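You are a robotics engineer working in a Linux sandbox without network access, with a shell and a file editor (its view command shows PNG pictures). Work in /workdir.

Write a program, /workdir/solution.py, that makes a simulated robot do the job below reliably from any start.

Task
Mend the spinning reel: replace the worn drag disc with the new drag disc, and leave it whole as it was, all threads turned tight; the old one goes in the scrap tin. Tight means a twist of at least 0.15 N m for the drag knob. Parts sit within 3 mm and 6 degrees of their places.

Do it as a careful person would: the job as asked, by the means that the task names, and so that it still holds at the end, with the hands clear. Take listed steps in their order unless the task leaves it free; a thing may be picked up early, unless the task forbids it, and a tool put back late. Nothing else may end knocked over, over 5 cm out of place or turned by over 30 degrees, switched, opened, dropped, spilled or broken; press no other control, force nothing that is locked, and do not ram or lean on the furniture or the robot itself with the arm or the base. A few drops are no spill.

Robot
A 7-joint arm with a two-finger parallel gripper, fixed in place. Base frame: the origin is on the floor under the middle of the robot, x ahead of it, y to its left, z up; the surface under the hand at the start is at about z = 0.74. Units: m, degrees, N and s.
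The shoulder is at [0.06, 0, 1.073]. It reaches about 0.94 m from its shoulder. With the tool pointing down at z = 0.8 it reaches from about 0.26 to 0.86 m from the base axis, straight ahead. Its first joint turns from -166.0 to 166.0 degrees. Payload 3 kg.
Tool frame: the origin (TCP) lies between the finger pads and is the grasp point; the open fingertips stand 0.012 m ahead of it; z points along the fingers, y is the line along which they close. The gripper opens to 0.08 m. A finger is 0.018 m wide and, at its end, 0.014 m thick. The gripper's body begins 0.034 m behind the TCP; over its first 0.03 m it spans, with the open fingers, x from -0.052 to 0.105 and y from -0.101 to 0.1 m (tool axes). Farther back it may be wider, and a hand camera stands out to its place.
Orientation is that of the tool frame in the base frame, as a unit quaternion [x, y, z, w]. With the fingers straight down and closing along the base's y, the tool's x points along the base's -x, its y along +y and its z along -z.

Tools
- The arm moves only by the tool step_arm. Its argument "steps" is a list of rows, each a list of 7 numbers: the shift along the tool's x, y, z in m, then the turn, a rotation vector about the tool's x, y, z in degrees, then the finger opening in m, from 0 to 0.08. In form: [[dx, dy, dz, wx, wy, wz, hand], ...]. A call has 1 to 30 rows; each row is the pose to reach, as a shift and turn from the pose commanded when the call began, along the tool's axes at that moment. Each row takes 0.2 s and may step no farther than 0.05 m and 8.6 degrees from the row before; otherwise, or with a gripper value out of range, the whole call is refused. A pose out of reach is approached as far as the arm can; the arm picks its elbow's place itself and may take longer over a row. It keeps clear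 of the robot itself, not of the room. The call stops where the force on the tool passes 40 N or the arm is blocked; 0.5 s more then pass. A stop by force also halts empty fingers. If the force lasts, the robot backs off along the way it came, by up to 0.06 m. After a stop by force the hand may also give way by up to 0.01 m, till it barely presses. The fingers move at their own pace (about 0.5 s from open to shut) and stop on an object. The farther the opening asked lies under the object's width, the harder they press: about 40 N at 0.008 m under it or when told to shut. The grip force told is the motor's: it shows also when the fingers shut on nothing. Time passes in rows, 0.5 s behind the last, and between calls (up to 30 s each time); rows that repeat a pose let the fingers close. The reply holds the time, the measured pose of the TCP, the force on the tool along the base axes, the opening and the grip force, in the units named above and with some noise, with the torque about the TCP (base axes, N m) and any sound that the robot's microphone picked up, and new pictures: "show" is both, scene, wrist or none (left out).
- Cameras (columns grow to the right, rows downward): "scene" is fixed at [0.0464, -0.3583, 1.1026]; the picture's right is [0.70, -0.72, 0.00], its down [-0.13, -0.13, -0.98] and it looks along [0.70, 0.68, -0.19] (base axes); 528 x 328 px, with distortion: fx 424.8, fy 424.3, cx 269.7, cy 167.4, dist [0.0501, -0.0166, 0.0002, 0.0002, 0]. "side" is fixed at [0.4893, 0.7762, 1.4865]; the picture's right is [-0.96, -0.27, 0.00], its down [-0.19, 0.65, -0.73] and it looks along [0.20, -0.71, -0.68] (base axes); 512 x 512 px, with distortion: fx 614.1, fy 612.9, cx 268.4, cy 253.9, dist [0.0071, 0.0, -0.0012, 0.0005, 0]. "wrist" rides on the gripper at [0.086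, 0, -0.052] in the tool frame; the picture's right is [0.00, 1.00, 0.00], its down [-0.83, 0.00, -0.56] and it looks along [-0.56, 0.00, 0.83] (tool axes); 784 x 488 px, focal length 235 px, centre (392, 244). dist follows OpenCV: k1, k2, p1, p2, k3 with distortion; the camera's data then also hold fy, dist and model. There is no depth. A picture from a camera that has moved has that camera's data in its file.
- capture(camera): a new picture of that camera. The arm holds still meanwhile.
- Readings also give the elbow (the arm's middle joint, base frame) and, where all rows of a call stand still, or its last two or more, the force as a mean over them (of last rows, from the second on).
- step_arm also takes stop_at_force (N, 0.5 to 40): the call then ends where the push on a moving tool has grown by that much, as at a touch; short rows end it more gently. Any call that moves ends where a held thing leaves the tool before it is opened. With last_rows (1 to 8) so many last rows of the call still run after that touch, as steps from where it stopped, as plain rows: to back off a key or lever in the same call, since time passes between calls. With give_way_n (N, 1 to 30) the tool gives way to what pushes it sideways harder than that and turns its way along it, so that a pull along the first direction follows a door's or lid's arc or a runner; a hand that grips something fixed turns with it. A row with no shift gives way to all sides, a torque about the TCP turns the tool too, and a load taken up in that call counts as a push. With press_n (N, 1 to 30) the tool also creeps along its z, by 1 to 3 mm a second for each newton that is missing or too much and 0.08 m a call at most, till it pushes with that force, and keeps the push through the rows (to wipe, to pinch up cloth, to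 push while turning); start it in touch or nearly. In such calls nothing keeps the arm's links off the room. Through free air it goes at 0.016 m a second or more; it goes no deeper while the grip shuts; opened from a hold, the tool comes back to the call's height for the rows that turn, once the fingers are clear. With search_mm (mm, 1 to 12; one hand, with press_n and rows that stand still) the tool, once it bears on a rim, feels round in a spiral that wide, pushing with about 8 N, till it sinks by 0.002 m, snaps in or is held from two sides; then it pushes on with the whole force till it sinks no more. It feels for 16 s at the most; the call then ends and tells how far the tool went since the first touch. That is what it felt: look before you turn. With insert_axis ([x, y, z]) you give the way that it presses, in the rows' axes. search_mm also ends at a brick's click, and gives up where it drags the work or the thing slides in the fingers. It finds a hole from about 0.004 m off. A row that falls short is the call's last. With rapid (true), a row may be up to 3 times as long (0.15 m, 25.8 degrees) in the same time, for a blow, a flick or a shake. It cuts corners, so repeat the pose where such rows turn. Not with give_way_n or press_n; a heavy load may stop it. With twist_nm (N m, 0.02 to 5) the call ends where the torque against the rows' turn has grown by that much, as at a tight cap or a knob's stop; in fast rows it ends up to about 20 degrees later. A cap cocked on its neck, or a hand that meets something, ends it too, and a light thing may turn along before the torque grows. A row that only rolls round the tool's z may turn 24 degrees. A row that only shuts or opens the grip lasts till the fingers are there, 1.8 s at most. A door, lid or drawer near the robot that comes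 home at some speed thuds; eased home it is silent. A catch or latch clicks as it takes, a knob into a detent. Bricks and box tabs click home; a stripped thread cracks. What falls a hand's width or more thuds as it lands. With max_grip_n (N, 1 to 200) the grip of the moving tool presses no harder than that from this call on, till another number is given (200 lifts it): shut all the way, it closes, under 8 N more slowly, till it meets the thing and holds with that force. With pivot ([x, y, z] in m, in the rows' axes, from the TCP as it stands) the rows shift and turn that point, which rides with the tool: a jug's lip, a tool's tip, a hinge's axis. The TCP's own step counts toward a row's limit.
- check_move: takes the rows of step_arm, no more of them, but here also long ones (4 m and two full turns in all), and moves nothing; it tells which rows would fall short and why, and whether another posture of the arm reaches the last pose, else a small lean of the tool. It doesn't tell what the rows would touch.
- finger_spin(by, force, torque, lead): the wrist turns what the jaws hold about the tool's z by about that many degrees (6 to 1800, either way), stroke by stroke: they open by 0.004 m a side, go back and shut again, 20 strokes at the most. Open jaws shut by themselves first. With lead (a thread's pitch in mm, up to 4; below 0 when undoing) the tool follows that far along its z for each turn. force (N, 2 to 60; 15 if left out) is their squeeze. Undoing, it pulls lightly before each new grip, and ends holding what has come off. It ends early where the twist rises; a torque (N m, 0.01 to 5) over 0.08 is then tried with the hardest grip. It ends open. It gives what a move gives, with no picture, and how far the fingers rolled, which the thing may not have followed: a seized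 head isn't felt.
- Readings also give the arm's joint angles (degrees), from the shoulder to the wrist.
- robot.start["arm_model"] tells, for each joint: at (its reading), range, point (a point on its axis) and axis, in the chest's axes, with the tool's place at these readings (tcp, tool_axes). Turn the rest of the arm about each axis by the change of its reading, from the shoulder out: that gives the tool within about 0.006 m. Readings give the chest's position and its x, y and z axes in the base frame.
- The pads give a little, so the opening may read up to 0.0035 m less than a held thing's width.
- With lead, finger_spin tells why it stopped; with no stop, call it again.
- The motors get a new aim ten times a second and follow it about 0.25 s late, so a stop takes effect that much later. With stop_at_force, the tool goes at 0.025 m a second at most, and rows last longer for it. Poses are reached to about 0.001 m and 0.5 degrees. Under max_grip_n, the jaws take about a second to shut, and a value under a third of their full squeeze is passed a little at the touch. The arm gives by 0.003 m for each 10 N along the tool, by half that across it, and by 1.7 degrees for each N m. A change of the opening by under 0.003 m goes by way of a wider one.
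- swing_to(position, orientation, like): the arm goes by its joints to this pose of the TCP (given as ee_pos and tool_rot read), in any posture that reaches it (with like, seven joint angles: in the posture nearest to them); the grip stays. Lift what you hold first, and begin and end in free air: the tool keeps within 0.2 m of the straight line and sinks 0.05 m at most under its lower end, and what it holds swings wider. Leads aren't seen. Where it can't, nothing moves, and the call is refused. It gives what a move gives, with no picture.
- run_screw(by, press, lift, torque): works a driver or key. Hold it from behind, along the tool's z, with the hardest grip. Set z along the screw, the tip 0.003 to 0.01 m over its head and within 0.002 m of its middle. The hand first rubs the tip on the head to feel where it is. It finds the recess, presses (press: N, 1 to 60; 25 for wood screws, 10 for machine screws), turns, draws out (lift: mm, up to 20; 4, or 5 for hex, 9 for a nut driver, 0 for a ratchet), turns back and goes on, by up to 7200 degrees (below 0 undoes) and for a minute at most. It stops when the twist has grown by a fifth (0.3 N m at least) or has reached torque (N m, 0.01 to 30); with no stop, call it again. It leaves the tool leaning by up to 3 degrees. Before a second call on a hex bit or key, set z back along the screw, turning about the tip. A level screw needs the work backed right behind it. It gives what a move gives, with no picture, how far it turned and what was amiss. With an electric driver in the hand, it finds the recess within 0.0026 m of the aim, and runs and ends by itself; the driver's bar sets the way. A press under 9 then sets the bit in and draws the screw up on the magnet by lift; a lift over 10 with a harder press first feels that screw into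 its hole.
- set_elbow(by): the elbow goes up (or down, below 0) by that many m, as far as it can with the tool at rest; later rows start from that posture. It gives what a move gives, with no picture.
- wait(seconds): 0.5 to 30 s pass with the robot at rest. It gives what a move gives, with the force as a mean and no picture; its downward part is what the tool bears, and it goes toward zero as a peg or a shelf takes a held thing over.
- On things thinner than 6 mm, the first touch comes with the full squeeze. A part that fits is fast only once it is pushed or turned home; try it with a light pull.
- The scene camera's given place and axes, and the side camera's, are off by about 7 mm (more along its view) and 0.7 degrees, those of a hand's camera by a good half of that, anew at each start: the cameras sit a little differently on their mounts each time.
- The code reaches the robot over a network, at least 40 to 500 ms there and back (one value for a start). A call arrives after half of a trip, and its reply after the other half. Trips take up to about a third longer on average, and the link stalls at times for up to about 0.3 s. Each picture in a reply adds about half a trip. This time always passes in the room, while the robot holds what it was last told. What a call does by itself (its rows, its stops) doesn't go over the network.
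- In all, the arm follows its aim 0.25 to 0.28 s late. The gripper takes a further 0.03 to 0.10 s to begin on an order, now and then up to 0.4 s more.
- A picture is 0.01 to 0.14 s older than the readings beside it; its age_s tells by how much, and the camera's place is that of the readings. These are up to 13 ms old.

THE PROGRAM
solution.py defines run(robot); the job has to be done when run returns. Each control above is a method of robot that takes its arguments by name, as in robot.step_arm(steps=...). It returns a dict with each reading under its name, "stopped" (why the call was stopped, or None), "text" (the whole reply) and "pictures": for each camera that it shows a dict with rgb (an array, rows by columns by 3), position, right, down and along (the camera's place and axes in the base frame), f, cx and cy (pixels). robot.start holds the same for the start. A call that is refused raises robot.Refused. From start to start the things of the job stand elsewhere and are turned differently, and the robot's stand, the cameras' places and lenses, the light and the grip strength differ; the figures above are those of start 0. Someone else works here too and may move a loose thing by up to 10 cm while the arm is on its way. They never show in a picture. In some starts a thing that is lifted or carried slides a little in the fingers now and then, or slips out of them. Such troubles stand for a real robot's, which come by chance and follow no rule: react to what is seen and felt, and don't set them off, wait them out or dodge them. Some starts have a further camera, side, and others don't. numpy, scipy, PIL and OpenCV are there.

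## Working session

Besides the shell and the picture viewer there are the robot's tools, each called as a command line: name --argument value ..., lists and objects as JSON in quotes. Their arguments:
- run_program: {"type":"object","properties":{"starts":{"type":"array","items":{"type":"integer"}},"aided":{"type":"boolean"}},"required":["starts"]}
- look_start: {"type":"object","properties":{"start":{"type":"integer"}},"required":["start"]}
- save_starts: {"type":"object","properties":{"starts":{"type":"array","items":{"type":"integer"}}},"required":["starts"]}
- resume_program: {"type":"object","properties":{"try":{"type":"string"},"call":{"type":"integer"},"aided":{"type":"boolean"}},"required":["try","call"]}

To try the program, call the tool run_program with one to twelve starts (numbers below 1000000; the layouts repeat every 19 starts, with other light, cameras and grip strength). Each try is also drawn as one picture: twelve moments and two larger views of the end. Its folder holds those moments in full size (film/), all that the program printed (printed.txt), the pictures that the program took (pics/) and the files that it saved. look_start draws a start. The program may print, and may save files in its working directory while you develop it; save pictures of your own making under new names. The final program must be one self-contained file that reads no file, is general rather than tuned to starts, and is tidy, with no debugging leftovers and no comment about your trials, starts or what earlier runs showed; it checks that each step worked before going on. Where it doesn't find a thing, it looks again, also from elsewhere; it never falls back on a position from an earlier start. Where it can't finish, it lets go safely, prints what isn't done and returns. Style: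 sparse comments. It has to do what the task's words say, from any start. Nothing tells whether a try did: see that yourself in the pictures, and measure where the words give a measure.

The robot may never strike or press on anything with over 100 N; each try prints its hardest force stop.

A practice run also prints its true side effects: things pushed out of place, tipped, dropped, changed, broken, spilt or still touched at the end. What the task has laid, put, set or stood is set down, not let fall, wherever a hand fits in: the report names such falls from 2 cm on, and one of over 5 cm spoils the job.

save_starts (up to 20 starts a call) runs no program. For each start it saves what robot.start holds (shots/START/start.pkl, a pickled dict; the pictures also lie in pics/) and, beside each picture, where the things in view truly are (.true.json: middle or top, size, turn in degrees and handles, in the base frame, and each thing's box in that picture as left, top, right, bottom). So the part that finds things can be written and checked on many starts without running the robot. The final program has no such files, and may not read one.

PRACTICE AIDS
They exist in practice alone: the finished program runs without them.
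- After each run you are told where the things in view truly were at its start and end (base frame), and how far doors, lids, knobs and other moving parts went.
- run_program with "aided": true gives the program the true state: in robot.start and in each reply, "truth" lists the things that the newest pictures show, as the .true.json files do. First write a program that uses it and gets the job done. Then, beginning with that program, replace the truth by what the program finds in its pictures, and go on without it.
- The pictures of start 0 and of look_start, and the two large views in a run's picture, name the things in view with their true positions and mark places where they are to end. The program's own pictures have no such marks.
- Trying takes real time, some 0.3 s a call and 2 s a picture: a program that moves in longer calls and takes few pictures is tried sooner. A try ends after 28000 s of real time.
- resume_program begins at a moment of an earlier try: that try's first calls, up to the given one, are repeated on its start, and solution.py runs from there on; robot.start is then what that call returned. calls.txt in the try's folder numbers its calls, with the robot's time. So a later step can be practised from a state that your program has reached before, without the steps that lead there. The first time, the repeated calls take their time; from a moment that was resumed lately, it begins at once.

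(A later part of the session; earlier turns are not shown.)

```bash
cd /workdir/dev; ls -la; cat build.sh; wc -l p*.py; cat p1_base.py p2_hand.py
```

```text
total 208
drwxr-xr-x 2 agent agent  4096 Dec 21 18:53 .
drwxr-xr-x 8 agent agent  4096 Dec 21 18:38 ..
-rw-r--r-- 1 agent agent   181 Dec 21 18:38 build.sh
-rw-r--r-- 1 agent agent  2052 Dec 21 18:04 c1.py
-rw-r--r-- 1 agent agent  4352 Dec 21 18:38 dbg.py
-rw-r--r-- 1 agent agent   870 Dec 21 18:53 dbg2.py
-rw-r--r-- 1 agent agent  1146 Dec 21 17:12 e1.py
-rw-r--r-- 1 agent agent   855 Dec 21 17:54 e10.py
-rw-r--r-- 1 agent agent  5539 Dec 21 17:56 e11.py
-rw-r--r-- 1 agent agent  1857 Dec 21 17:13 e2.py
-rw-r--r-- 1 agent agent   797 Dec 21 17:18 e3.py
-rw-r--r-- 1 agent agent  1782 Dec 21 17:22 e4.py
-rw-r--r-- 1 agent agent  1548 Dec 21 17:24 e5.py
-rw-r--r-- 1 agent agent   577 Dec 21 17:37 e6.py
-rw-r--r-- 1 agent agent   630 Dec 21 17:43 e7.py
-rw-r--r-- 1 agent agent  1039 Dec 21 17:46 e8.py
-rw-r--r-- 1 agent agent   966 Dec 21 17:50 e9.py
-rw-r--r-- 1 agent agent  2587 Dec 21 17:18 lib0.py
-rw-r--r-- 1 agent agent   622 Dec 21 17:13 mont.py
-rw-r--r-- 1 agent agent  1937 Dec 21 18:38 off.py
-rw-r--r-- 1 agent agent  1874 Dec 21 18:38 p1_base.py
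-rw-r--r-- 1 agent agent  5405 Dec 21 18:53 p2_hand.py
-rw-r--r-- 1 agent agent 12256 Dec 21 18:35 p3_vision.py
-rw-r--r-- 1 agent agent  6462 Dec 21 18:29 p4_find.py
-rw-r--r-- 1 agent agent  8982 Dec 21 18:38 p5_room.py
-rw-r--r-- 1 agent agent 14477 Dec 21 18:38 p6_job.py
-rw-r--r-- 1 agent agent 11462 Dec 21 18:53 p7_mend.py
-rw-r--r-- 1 agent agent   633 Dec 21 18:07 t1.py
-rw-r--r-- 1 agent agent   849 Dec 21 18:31 t10.py
-rw-r--r-- 1 agent agent  1949 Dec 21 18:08 t2.py
-rw-r--r-- 1 agent agent   829 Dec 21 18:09 t3.py
-rw-r--r-- 1 agent agent   204 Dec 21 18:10 t4.py
-rw-r--r-- 1 agent agent  1397 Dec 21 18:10 t5.py
-rw-r--r-- 1 agent agent   272 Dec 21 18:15 t6.py
-rw-r--r-- 1 agent agent   692 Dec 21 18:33 t7.py
-rw-r--r-- 1 agent agent   528 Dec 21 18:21 t8.py
-rw-r--r-- 1 agent agent  1266 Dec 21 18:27 t9.py
-rw-r--r-- 1 agent agent   775 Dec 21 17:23 tiles.py
-rw-r--r-- 1 agent agent  1221 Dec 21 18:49 x1.py
cd /workdir/dev; cat p1_base.py p2_hand.py p3_vision.py p4_find.py p5_room.py p6_job.py p7_mend.py "$@" > ../solution.py; python3 -m py_compile ../solution.py; wc -l ../solution.py
   82 p1_base.py
  131 p2_hand.py
  277 p3_vision.py
  126 p4_find.py
  205 p5_room.py
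  291 p6_job.py
  264 p7_mend.py
 1376 total
"""Replace the worn drag disc of a spinning reel."""
from dataclasses import dataclass
from itertools import chain, combinations, product

import cv2
import numpy as np
from numpy.lib.stride_tricks import sliding_window_view
from scipy.ndimage import map_coordinates
from scipy.optimize import least_squares
from scipy.spatial.transform import Rotation

UP = np.array([0.0, 0.0, 1.0])
FLAT = np.array([1.0, 1.0, 0.0])
MAT_Z = 0.75
MAT_HALF = np.array([0.11, 0.22])
SPOOL_RISE = 0.14
SHAFT_RISE = 0.021
CAMERA = np.array([0.086, 0.0, -0.052])
TIGHT = 0.28
TIN_HALF, TIN_HEIGHT = 0.0425, 0.018
PAD = 80
HOVER = 0.035
RIDGE_WIDTH = 0.011
PITCH = 0.0008
LEANS = (-45, 26)
LEVEL_FIT = (0.004, 0.004, 1e-5, 1e-5, 1e-5, 0.05)


class Failed(Exception):
    """A step could not be finished."""


class Slipped(Exception):
    """The held part left the fingers."""


class Blocked(Exception):
    """The hand met something that it did not expect."""


def unit(v):
    return np.asarray(v, float) / max(np.linalg.norm(v), 1e-12)


def wrap(angle, period=360.0):
    return (angle + period / 2) % period - period / 2


def bearing(v):
    return float(np.degrees(np.arctan2(v[1], v[0])))


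def turn(axis, degrees):
    return Rotation.from_rotvec(unit(axis) * np.radians(degrees)).as_matrix()


def tilt_of(v):
    return float(np.degrees(np.arccos(np.clip(v[2], -1, 1))))


def at_height(p, z):
    return np.array([p[0], p[1], z])


def apart(a, b):
    return float(np.hypot(a[0] - b[0], a[1] - b[1]))


def pointing_down(yaw, lean=0.0):
    """Tool axes with the camera looking along yaw; a positive lean lowers the camera."""
    return turn(UP, yaw) @ turn([0, 1, 0], 180 - lean)


def yaw_of(R):
    return bearing(R[:, 1]) - 90


def wrist_angle(tool):
    """How far the last joint is from the middle of its range."""
    return wrap(yaw_of(tool.R) - bearing(tool.p) - 45)


@dataclass
class Pose:
    p: np.ndarray
    R: np.ndarray

    def __call__(self, points):
        return points @ self.R.T + self.p

    def __matmul__(self, other):
        return Pose(self(other.p), self.R @ other.R)

    def local(self, points):
        return (points - self.p) @ self.R

    def relative(self, other):
        return Pose(self.local(other.p), self.R.T @ other.R)

    def shifted(self, shift):
        return Pose(self.p + shift, self.R)

    def nudged(self, d, frame):
        return Pose(self.p + frame @ d[:3], Rotation.from_rotvec(frame @ d[3:6]).as_matrix() @ self.R)


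class Path:
    """The straight way between two tool poses, turning so that the last joint stays in its range."""

    def __init__(self, start, end):
        self.start, self.end = start, end
        self.spin = wrist_angle(end) - wrist_angle(start) + wrap(bearing(end.p) - bearing(start.p))
        self.rest = Rotation.from_matrix((turn(UP, self.spin) @ start.R).T @ end.R).as_rotvec()
        self.length = np.linalg.norm(end.p - start.p)
        self.angle = np.hypot(self.spin, np.degrees(np.linalg.norm(self.rest)))

    def at(self, share):
        R = turn(UP, self.spin * share) @ self.start.R @ Rotation.from_rotvec(self.rest * share).as_matrix()
        return Pose(self.start.p + share * (self.end.p - self.start.p), R)

    def samples(self):
        count = int(max(self.length / 0.012, self.angle / 6)) + 1
        return [self.at(s) for s in np.linspace(0, 1, count + 1)[1:]]


def row_to(pose):
    return np.r_[pose.p, Rotation.from_matrix(pose.R).as_rotvec(degrees=True)]


class Hand:
    """Moves the tool by absolute poses and keeps track of the pose last commanded."""

    def __init__(self, robot):
        self.robot = robot
        self.opening = 0.08
        self.holding = False
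        self.read(robot.start)
        self.aim = self.pose

    def read(self, reply):
        self.pose = Pose(np.array(reply["ee_pos"], float), Rotation.from_quat(reply["tool_rot"]).as_matrix())
        self.gap = reply["finger_gap"]
        self.force = np.array(reply.get("mean force", reply["force"]), float)
        self.torque = np.array(reply["wrist_torque"], float)

    def run_rows(self, rows, free=False, **options):
        """Returns why the call stopped, or None. free says that nothing holds the hand off its aim."""
        reply = self.robot.step_arm(steps=[[*np.round(row, 6).tolist(), self.opening] for row in rows], **options)
        self.read(reply)
        stopped, asked = reply["stopped"], rows[-1]
        got = row_to(self.aim.relative(self.pose))
        if stopped and asked.any():
            got[5] = asked[5] / 2 + wrap(got[5] - asked[5] / 2)
            weighted = asked * [1e6, 1e6, 1e6, 1, 1, 1]
            asked = asked * (got @ weighted) / (asked @ weighted)
        if "press_n" in options:
            asked = np.r_[got[:2] if "search_mm" in options else asked[:2], got[2], asked[3:]]
        self.aim = self.aim.nudged(np.r_[asked[:3], np.radians(asked[3:])], self.aim.R)
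        if np.linalg.norm(self.pose.p - self.aim.p) > 0.006:
            self.aim = self.pose
        elif free and not stopped:
            self.aim = Path(self.aim, self.pose).at(0.35)
        if self.holding and (self.gap < 0.004 or "left the tool" in (stopped or "")):
            self.holding = False
            raise Slipped
        return stopped

    def move(self, goal, step=0.04, free=True, **options):
        """A straight move; a fast one eases in and out."""
        path = Path(self.aim, goal)
        count = int(np.ceil(max(path.length / step, path.angle / 7.5, 1)))
        if count > (22 if step > 0.003 else 29):
            return self.move(path.at(0.5), step, free, **options) or self.move(goal, step, free, **options)
        shares = np.cumsum(np.convolve(np.ones(count), np.hanning(6)[1:-1] if step > 0.003 else [1]))
        rows = [row_to(self.aim.relative(path.at(s / shares[-1]))) for s in shares]
        return self.run_rows(rows + rows[-1:], free, **options)

    def settle(self, goal):
        """Works off what is left of a move's error."""
        for _ in range(4):
            if apart(self.pose.p, goal.p) < 0.0005:
                return
            self.move(goal.shifted(0.0015 * UP), 0.001)
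            self.move(goal, 0.0005)

    def rise(self, height, step=0.04, **options):
        return self.move(self.aim.shifted(height * UP), step, **options)

    def roll(self, degrees, rate, pitch=0.0, **options):
        """Turns anticlockwise, seen from above, and follows a right-hand thread."""
        angles = np.linspace(0, degrees, int(np.ceil(abs(degrees) / rate)) + 1)[1:]
        return self.run_rows([np.array([0, 0, -pitch * a / 360, 0, 0, -a]) for a in angles], **options)

    def stay(self, rows=3, **options):
        return self.run_rows([np.zeros(6)] * rows, **options)

    def pull(self, height):
        """Raises the aim a little and returns the force that holds the hand down."""
        self.run_rows([np.array([0, 0, -height, 0, 0, 0])] * 4)
        return -self.force[2]

    def open(self, opening):
        self.opening, self.holding = opening, False
        self.stay()

    def grip(self, width):
        """Shuts the fingers; tells whether they hold something that wide."""
        self.opening = 0.0
        self.stay(4)
        self.holding = -0.004 < self.gap - width < 0.0025
        return self.holding
```

```bash
cd /workdir/dev; cat p3_vision.py p4_find.py
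```

```text
def ring(radius, z, n=48):
    a = np.linspace(0, 2 * np.pi, n, endpoint=False)
    return np.c_[radius * np.cos(a), radius * np.sin(a), np.full(n, z)]


def drum(radius, z0, z1):
    return np.vstack([ring(radius, z0), ring(radius, z1)])


def box(x, y, z):
    return np.array([[a, b, c] for a in x for b in y for c in z], float)


def attitudes(tilts, step, span=360, spin=0):
    return [turn(UP, yaw) @ turn([1, 0, 0], tilt) @ turn(UP, spin) for tilt in tilts for yaw in range(0, span, step)]


class View:
    """A picture with its camera; mount is the correction of the camera's given pose."""

    def __init__(self, picture, mount=None, tool=None, gap=0.0):
        self.rgb = np.asarray(picture["rgb"], np.float32)
        self.given = Pose(np.array(picture["position"], float),
                          np.array([picture[k] for k in ("right", "down", "along")], float).T)
        self.focal = np.array([picture["f"], picture.get("fy", picture["f"])])
        self.middle = np.array([picture["cx"], picture["cy"]]) - 0.5
        self.radial = picture.get("dist", [0, 0])[:2]
        self.size = np.array(self.rgb.shape[1::-1])
        self.mount = np.zeros(6) if mount is None else mount
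        self.tool, self.gap = tool, gap
        self.cache = {}

    @property
    def camera(self):
        return self.given.nudged(self.mount, self.given.R)

    def project(self, points):
        q = self.camera.local(points)
        xy = q[..., :2] / np.maximum(q[..., 2:], 1e-3)
        r2 = np.minimum((xy ** 2).sum(-1, keepdims=True), 1.0)
        return xy * (1 + self.radial[0] * r2 + self.radial[1] * r2 ** 2) * self.focal + self.middle

    def on_plane(self, uv, z):
        camera = self.camera
        xy = (np.atleast_2d(uv) - self.middle) / self.focal
        rays = np.c_[xy, np.ones(len(xy))] @ camera.R.T
        return camera.p + rays * ((z - camera.p[2]) / np.minimum(rays[:, 2:], -1e-3))

    def inside(self, uv, margin=3):
        return ((uv >= margin) & (uv < self.size - 1 - margin)).all(-1)

    def channel(self, name):
        if name not in self.cache:
            r, g, b = np.moveaxis(self.rgb, 2, 0)
            self.cache[name] = {"blue": lambda: (b - r)[..., None],
                                "green": lambda: (g - (r + b) / 2)[..., None],
                                "red": lambda: (r + b - 2 * g)[..., None],
                                "colour": lambda: np.sqrt(self.rgb + 4) * 10}[name]()
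        return self.cache[name]

    def fingers(self):
        """Picture outlines of the gripper."""
        if self.tool is None:
            return []
        solids = [box([-0.02, 0.016], [-0.1, 0.1], [-0.04, -0.034])]
        for side in (-1, 1):
            y = side * (self.gap / 2 + np.array([0, 0.015, 0.008, 0.028]))
            solids.append(box([-0.0095, 0.0095], y[:2], [-0.009, 0.0125]))
            solids.append(np.vstack([box([-0.0095, 0.0095], y[:2], [-0.005]), box([-0.012, 0.012], y[2:], [-0.034])]))
        return [hull(self.project(self.tool(s)))[1] for s in solids]


def hull(uv):
    order = cv2.convexHull(uv.astype(np.float32), returnPoints=False)[:, 0]
    return order, uv[order]


def outward(polygon):
    sides = np.roll(polygon, -1, 0) - polygon
    lengths = np.maximum(np.linalg.norm(sides, axis=1), 1e-9)
    return np.c_[sides[:, 1], -sides[:, 0]] / lengths[:, None], lengths


def beyond(uv, polygon):
    """How far pixels lie outside a convex polygon."""
    normals, _ = outward(polygon)
    return (uv @ normals.T - (polygon * normals).sum(1)).max(1)


@dataclass
class Edges:
    """Points on a thing's edges, their picture normals and the sign of the outward change (0: any)."""
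    points: np.ndarray
    normals: np.ndarray
    signs: np.ndarray

    def only(self, keep):
        return Edges(self.points[keep], self.normals[keep], self.signs[keep])

    @staticmethod
    def join(parts):
        return Edges(*(np.concatenate([getattr(e, k) for e in parts]) for k in ("points", "normals", "signs")))


def rim(view, pose, solid, sign, spacing=1.5):
    """The outline of a convex solid, and its polygon in the picture."""
    order, polygon = hull(view.project(pose(solid)))
    normals, lengths = outward(polygon)
    ends = np.r_[0, np.cumsum(lengths)]
    along = np.linspace(0, ends[-1], int(np.clip(ends[-1] / spacing, 8, 600)), endpoint=False)
    side = np.searchsorted(ends, along, side="right") - 1
    share = ((along - ends[side]) / lengths[side])[:, None]
    points = solid[order[side]] * (1 - share) + solid[np.roll(order, -1)[side]] * share
    return Edges(points, normals[side], np.full(len(side), float(sign))), polygon


def clear_of(view, pose, edges, polygons, margin):
    uv = view.project(pose(edges.points))
    keep = view.inside(uv)
    for polygon in polygons:
        keep &= beyond(uv, polygon) > margin
    return edges.only(keep)


def seek(view, channel, uv, edges, reach):
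    """The subpixel offset and strength of the best edge along each normal."""
    steps = np.arange(-reach - 1.5, reach + 1.51, 0.5)
    at = uv[:, None] + steps[None, :, None] * edges.normals[:, None]
    image = view.channel(channel)
    profile = np.stack([map_coordinates(image[..., c], [at[..., 1], at[..., 0]], order=1, mode="nearest")
                        for c in range(image.shape[2])], -1)
    slope = (profile[:, 4:] + profile[:, 3:-1] - profile[:, 1:-3] - profile[:, :-4]) / 3
    signs = edges.signs[:, None]
    strength = np.where(signs == 0, np.sqrt((slope ** 2).mean(-1)), signs * slope.mean(-1))
    steps = steps[2:-2]
    left, mid, right = strength[:, :-2], strength[:, 1:-1], strength[:, 2:]
    peaks = np.where((mid >= left) & (mid >= right), np.maximum(mid, 0), 0)
    best = (np.sqrt(peaks) * np.exp(-0.5 * (steps[1:-1] / reach) ** 2)).argmax(1)
    rows = np.arange(len(uv))
    a, b, c = left[rows, best], mid[rows, best], right[rows, best]
    shift = np.clip(0.5 * (c - a) / np.maximum(2 * b - a - c, 1e-6), -0.5, 0.5)
    return steps[1:-1][best] + 0.5 * shift, peaks[rows, best]


def align(cues, place, sigma, reaches):
    """Finds the changes that lay model edges on the pictures' edges.

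    cues are (view, model) pairs, place(d) gives each cue's pose, sigma says how large each change may be.
    Returns the changes and the share of each cue's edges that was found.
    """
    x = np.zeros(len(sigma))
    shares = [0.0] * len(cues)
    for reach in reaches:
        marks = []
        for i, ((view, model), pose) in enumerate(zip(cues, place(x * sigma))):
            edges = model.edges(view, pose)
            uv = view.project(pose(edges.points))
            offset, strength = seek(view, model.channel, uv, edges, reach)
            weight = np.clip((strength - 1.5) / 6, 0, 1)
            marks.append((edges, uv + offset[:, None] * edges.normals, weight))
            shares[i] = float((weight * (np.abs(offset) < 1)).sum() / max(len(offset), 20))
        scale = max(0.4, reach / 4)

        def misfit(x):
            out = [x]
            for (view, _), pose, (edges, found, weight) in zip(cues, place(x * sigma), marks):
                e = ((view.project(pose(edges.points)) - found) * edges.normals).sum(1) / scale
                out.append(0.6 * weight * np.sign(e) * np.sqrt(np.log1p(e ** 2)))
            return np.concatenate(out)

        x = least_squares(misfit, x, diff_step=None, method="lm", max_nfev=8 * (len(x) + 1)).x
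    return x * sigma, shares


class Mat:
    """Origin: the middle of its top; x across it, away from the robot."""
    channel = "blue"
    half = MAT_HALF - 0.0003
    top = box([-half[0], half[0]], [-half[1], half[1]], [-0.0007])

    def edges(self, view, pose):
        edges, _ = rim(view, pose, self.top, -1, spacing=4)
        outer = np.abs(edges.points[:, :2]) > self.half - 1e-6
        eye = pose.local(view.camera.p)[:2]
        flank_seen = (outer & (eye * np.sign(edges.points[:, :2]) > MAT_HALF)).any(1)
        return clear_of(view, pose, edges.only(~flank_seen), view.fingers(), 8)


class Spool:
    """The green line wound on it. Origin: the middle of the spool's top."""
    channel = "green"
    lip = drum(0.0228, -0.0046, -0.002)
    line = drum(0.0213, -0.023, -0.004)

    def edges(self, view, pose):
        lip, lip_polygon = rim(view, pose, self.lip, 1)
        line, line_polygon = rim(view, pose, self.line, -1)
        lip = lip.only(beyond(view.project(pose(lip.points)), line_polygon) < -2)
        both = Edges.join([lip, clear_of(view, pose, line, [lip_polygon], 2)])
        return clear_of(view, pose, both, view.fingers(), 3)


class Tin:
    """Origin: the middle of its underside."""
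    channel = "red"
    body = np.vstack([c + drum(0.01, 0, TIN_HEIGHT) for c in box([-0.0325, 0.0325], [-0.0325, 0.0325], [0])])

    def edges(self, view, pose):
        return clear_of(view, pose, rim(view, pose, self.body, -1, spacing=3)[0], view.fingers(), 3)


class Disc:
    """Three washers with two dark grooves between them. Origin: its middle; z along its hole."""
    channel = "colour"
    radius, height = 0.014, 0.012
    body = drum(radius, -height / 2, height / 2)
    face, hole = ring(radius, 0.006), ring(0.0033, 0.006, 24)
    grooves = [(ring(0.014, z), sign) for z, sign in ((0.0036, -1), (0.0012, 1), (-0.0012, -1), (-0.0036, 1))]
    solids = [body]
    rests = [np.eye(3)] + attitudes([15, 30, 50, 70], 30) + attitudes([90], 12, 180)

    def edges(self, view, pose):
        flip = np.array([1, 1, 1 if pose.local(view.camera.p)[2] > 0 else -1])
        body, body_polygon = rim(view, pose, self.body, 0)
        face, face_polygon = rim(view, pose, self.face * flip, 0)
        parts = [body, rim(view, pose, self.hole * flip, 0, spacing=1.0)[0]]
        for line, sign in [(self.face, 0)] + self.grooves:
            edges, _ = rim(view, pose, line * flip, sign, spacing=3.0)
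            towards = pose.local(view.camera.p) - edges.points
            facing = (towards[:, :2] * edges.points[:, :2]).sum(1) / np.linalg.norm(towards, axis=1) / self.radius
            parts.append(edges.only(facing > 0.3))
        return clear_of(view, pose, Edges.join(parts), view.fingers(), 1)


class Knob:
    """A round foot with a flat ridge along x. Origin: its middle; z up its thread."""
    channel = "colour"
    radius, height = 0.017, 0.022
    foot = np.vstack([ring(0.0152, -0.011), drum(0.0168, -0.0093, -0.0048), ring(0.0152, -0.0031)])
    ridge = np.vstack([c + np.vstack([drum(0.0018, -0.003, 0.0088)[::4], ring(0.0013, 0.01, 12), ring(0, 0.0105, 1)])
                       for c in box([-0.0147, 0.0147], [-0.0037, 0.0037], [0])])
    solids = [foot, ridge]
    rests = (attitudes([0, 180], 15, 180) + attitudes([100, 122], 15) + attitudes([90], 15, spin=90)
             + [R for spin in (0, 45, 90, 135) for R in attitudes([22], 45, spin=spin)])

    def edges(self, view, pose):
        foot, foot_polygon = rim(view, pose, self.foot, 1)
        ridge, ridge_polygon = rim(view, pose, self.ridge, 1)
        both = [clear_of(view, pose, foot, [ridge_polygon], 1), clear_of(view, pose, ridge, [foot_polygon], 1)]
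        return clear_of(view, pose, Edges.join(both), view.fingers(), 1)


MAT, SPOOL, TIN, DISC, KNOB = Mat(), Spool(), Tin(), Disc(), Knob()


def calibrate(views, mat, spool):
    """Fits the hand camera's mount, the mat and the spool to views from several sides."""
    mount = views[0].mount
    first = mount.copy()

    def place(d):
        mount[:] = first + d[:6]
        return [mat.nudged(np.r_[d[6:9], 0, 0, d[9]], np.eye(3)),
                spool.nudged(np.r_[d[10:12], d[8], 0, 0, 0], np.eye(3))] * len(views)

    sigma = np.r_[[0.004] * 3, [0.008] * 3, 0.01, 0.01, 0.0005, 0.03, 0.01, 0.01]
    d, shares = align([(v, m) for v in views for m in (MAT, SPOOL)], place, sigma, (12, 8, 5, 3, 2, 2))
    return *place(d)[:2], min(np.mean(shares[0::2]), np.mean(shares[1::2]))


def fit(model, views, pose, sigma, reaches=(4, 3, 2, 2), frame=np.eye(3)):
    """Refines a pose; sigma bounds its three shifts (m) and three turns (radians) along the frame's axes."""
    d, shares = align([(v, model) for v in views], lambda d: [pose.nudged(d, frame)] * len(views),
                      np.array(sigma, float), reaches)
    return pose.nudged(d, frame), float(np.mean(shares))


def top_down(view, image, middle, reach, cell):
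    """Lays a picture on the level plane through middle. Returns the cells' places, values and which are seen."""
    steps = np.arange(-reach, reach, cell)
    grid = middle + np.stack(np.broadcast_arrays(steps[None], steps[:, None], 0.0), -1)
    uv = view.project(grid).astype(np.float32)
    seen = view.inside(uv) & (view.camera.local(grid)[..., 2] > 0.02)
    for polygon in view.fingers():
        seen &= ~covered(view, [polygon], uv)
    return grid, cv2.remap(image.astype(np.float32), uv, None, cv2.INTER_LINEAR), seen


def covered(view, polygons, uv):
    mask = np.zeros(view.rgb.shape[:2], np.uint8)
    for polygon in polygons:
        cv2.fillConvexPoly(mask, np.round(np.clip(polygon, -5000, 5000)).astype(np.int32), 1)
    return cv2.remap(mask, uv, None, cv2.INTER_NEAREST) > 0


def find_rectangle(view, mask, middle, reach, half, cell):
    """The pose of a level rectangle that the mask fills, with x away from the robot, and how well it does."""
    grid, plan, seen = top_down(view, mask, middle, reach, cell)
    n = int(1.3 * np.hypot(*half) / cell)
    offsets = np.stack(np.meshgrid(*[np.arange(-n, n + 1) * cell] * 2), -1)
    best, pose = -np.inf, None
    for heading in range(0, 180, 3):
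        out = (np.abs(offsets @ turn(UP, heading)[:2, :2]) - half).max(-1)
        inner, band = out < 0, (out >= 0) & (out < half[0] / 4)
        score = cv2.filter2D(plan * seen, -1, inner / inner.sum() - band / band.sum(), borderType=cv2.BORDER_CONSTANT)
        if score.max() > best:
            best, p = score.max(), grid[np.unravel_index(score.argmax(), score.shape)]
            pose = Pose(p, turn(UP, bearing(p) + wrap(heading - bearing(p), 180)))
    return pose, float(best)


def find_mat(view):
    r, g, b = np.moveaxis(cv2.blur(view.rgb, (3, 3)), 2, 0)
    blue = (b > 1.05 * r + 2) & (b > 0.92 * g)
    pose, score = find_rectangle(view, blue, np.array([0.3, 0, MAT_Z]), 0.9, MAT_HALF, 0.005)
    return pose if score > 0.4 else None


def find_tin(view, mat):
    r, g, b = np.moveaxis(view.rgb, 2, 0)
    red = (r > 1.6 * g + 5) & (r - g > 4 * (g - b))
    pose, score = find_rectangle(view, red, mat.p + 0.012 * UP, 0.4, np.full(2, TIN_HALF), 0.0035)
    if score < 0.5:
        return None
    pose, share = fit(TIN, [view], Pose(at_height(pose.p, mat.p[2]), pose.R), LEVEL_FIT, (6, 4, 3, 2))
    return pose if share > 0.35 else None


def find_spool(view, mat):
    r, g, b = np.moveaxis(view.rgb, 2, 0)
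    green = (g > 1.1 * r + 3) & (g > 1.3 * b + 3)
    grid, plan, seen = top_down(view, green, mat.p + (SPOOL_RISE - 0.013) * UP, 0.2, 0.002)
    on_mat = (np.abs(mat.local(grid)[..., :2]) < MAT_HALF).all(-1)
    score = cv2.GaussianBlur(plan * (seen & on_mat), None, 4)
    if score.max() < 0.15:
        return None
    flank = grid[np.unravel_index(score.argmax(), score.shape)]
    guess = flank + 0.02 * unit((flank - view.camera.p) * FLAT) + 0.013 * UP
    return search(SPOOL, [view], guess, [mat.R], [0.015, 0.015, 0])[0][1]


def edge_maps(view, channel):
    """How clearly an edge shows at each pixel: rising along each of 16 ways, then of either sign."""
    key = channel + " edges"
    if key not in view.cache:
        image = cv2.GaussianBlur(view.channel(channel), None, 0.8).reshape(*view.rgb.shape[:2], -1)
        dy, dx = np.gradient(image, axis=(0, 1))
        slopes = [2 * (x * dx + y * dy) for x, y, _ in ring(1, 0, 16).tolist()]
        sizes = [np.sqrt((s ** 2).mean(-1)) for s in slopes]
        along = np.array([s.mean(-1) for s in slopes] + sizes)
        across = np.array((sizes[4:] + sizes[:4]) * 2)
        clarity = np.clip((along - 1.5) / 6, 0, 1) * np.clip(1.3 - 2 * across / np.maximum(along, 1), 0, 1)
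        view.cache[key] = np.pad((255 * clarity).astype(np.uint8), ((0, 0), (PAD, PAD), (PAD, PAD)))
    return view.cache[key]


def search(model, views, middle, turns, spread):
    """Tries each orientation at all places near middle. Returns (score, pose) for each, the best first."""
    axes = [np.arange(-s, s + 1e-6, 0.001) for s in spread]
    places = middle + np.stack(np.meshgrid(*axes), -1).reshape(-1, 3)
    shifts = [np.round(v.project(places) - v.project(middle)).astype(int).clip(-PAD, PAD) for v in views]
    found = []
    for R in turns:
        pose, total = Pose(middle, R), np.zeros(len(places))
        for view, shift in zip(views, shifts):
            edges = model.edges(view, pose)
            low = shift.min(0)
            windows = sliding_window_view(edge_maps(view, model.channel), np.ptp(shift, axis=0)[::-1] + 1, (1, 2))
            u, v = (np.round(view.project(pose(edges.points))).astype(int) + low + PAD).T
            way = np.round(np.arctan2(edges.normals[:, 1], edges.normals[:, 0]) * 8 / np.pi).astype(int)
            way = (way + 8 * (edges.signs < 0)) % 16 + 16 * (edges.signs == 0)
            score = windows[way, v, u].sum(0) / 255 / max(len(u), 20)
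            total += score[shift[:, 1] - low[1], shift[:, 0] - low[0]] / len(views)
        found.append((total.max(), Pose(places[total.argmax()], R)))
    return sorted(found, key=lambda f: -f[0])


def tints(rgb):
    """Warmth, greenness and brightness, as logarithms."""
    r, g, b = np.moveaxis(np.log(rgb + 6), -1, 0)
    return np.stack([r - b, g - (r + b) / 2, (r + g + b) / 3], -1)


def tint_within(view, pose, solid):
    mask = np.zeros(view.rgb.shape[:2], np.uint8)
    cv2.fillConvexPoly(mask, np.round(hull(view.project(pose(solid)))[1]).astype(np.int32), 1)
    return np.median(tints(view.rgb[mask > 0]), 0) if mask.any() else np.full(3, 9.0)


def find_spots(view, likeness, middle, hidden):
    """Places where something of a part's size and colour stands out, as (score, place), the best first."""
    cell = 0.002
    grid, plan, seen = top_down(view, tints(view.rgb), middle, 0.55, cell)
    seen &= ~covered(view, hidden, view.project(grid).astype(np.float32))
    seen &= np.linalg.norm(grid - view.camera.p, axis=-1) < 0.55
    plan = cv2.GaussianBlur(plan, None, 0.005 / cell)
    differences = [np.linalg.norm((plan - np.roll(plan, np.round(way[:2] / cell).astype(int), (0, 1))) * [2, 5, 1], axis=-1)
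                   for way in ring(0.032, 0, 8)]
    score = np.minimum(np.sort(differences, axis=0)[:4].mean(0), 1.5) * likeness(plan) * seen
    peaks = (score == cv2.dilate(score, np.ones((17, 17)))) & (score > 0.15)
    return sorted(zip(score[peaks], grid[peaks]), key=lambda s: -s[0])
```

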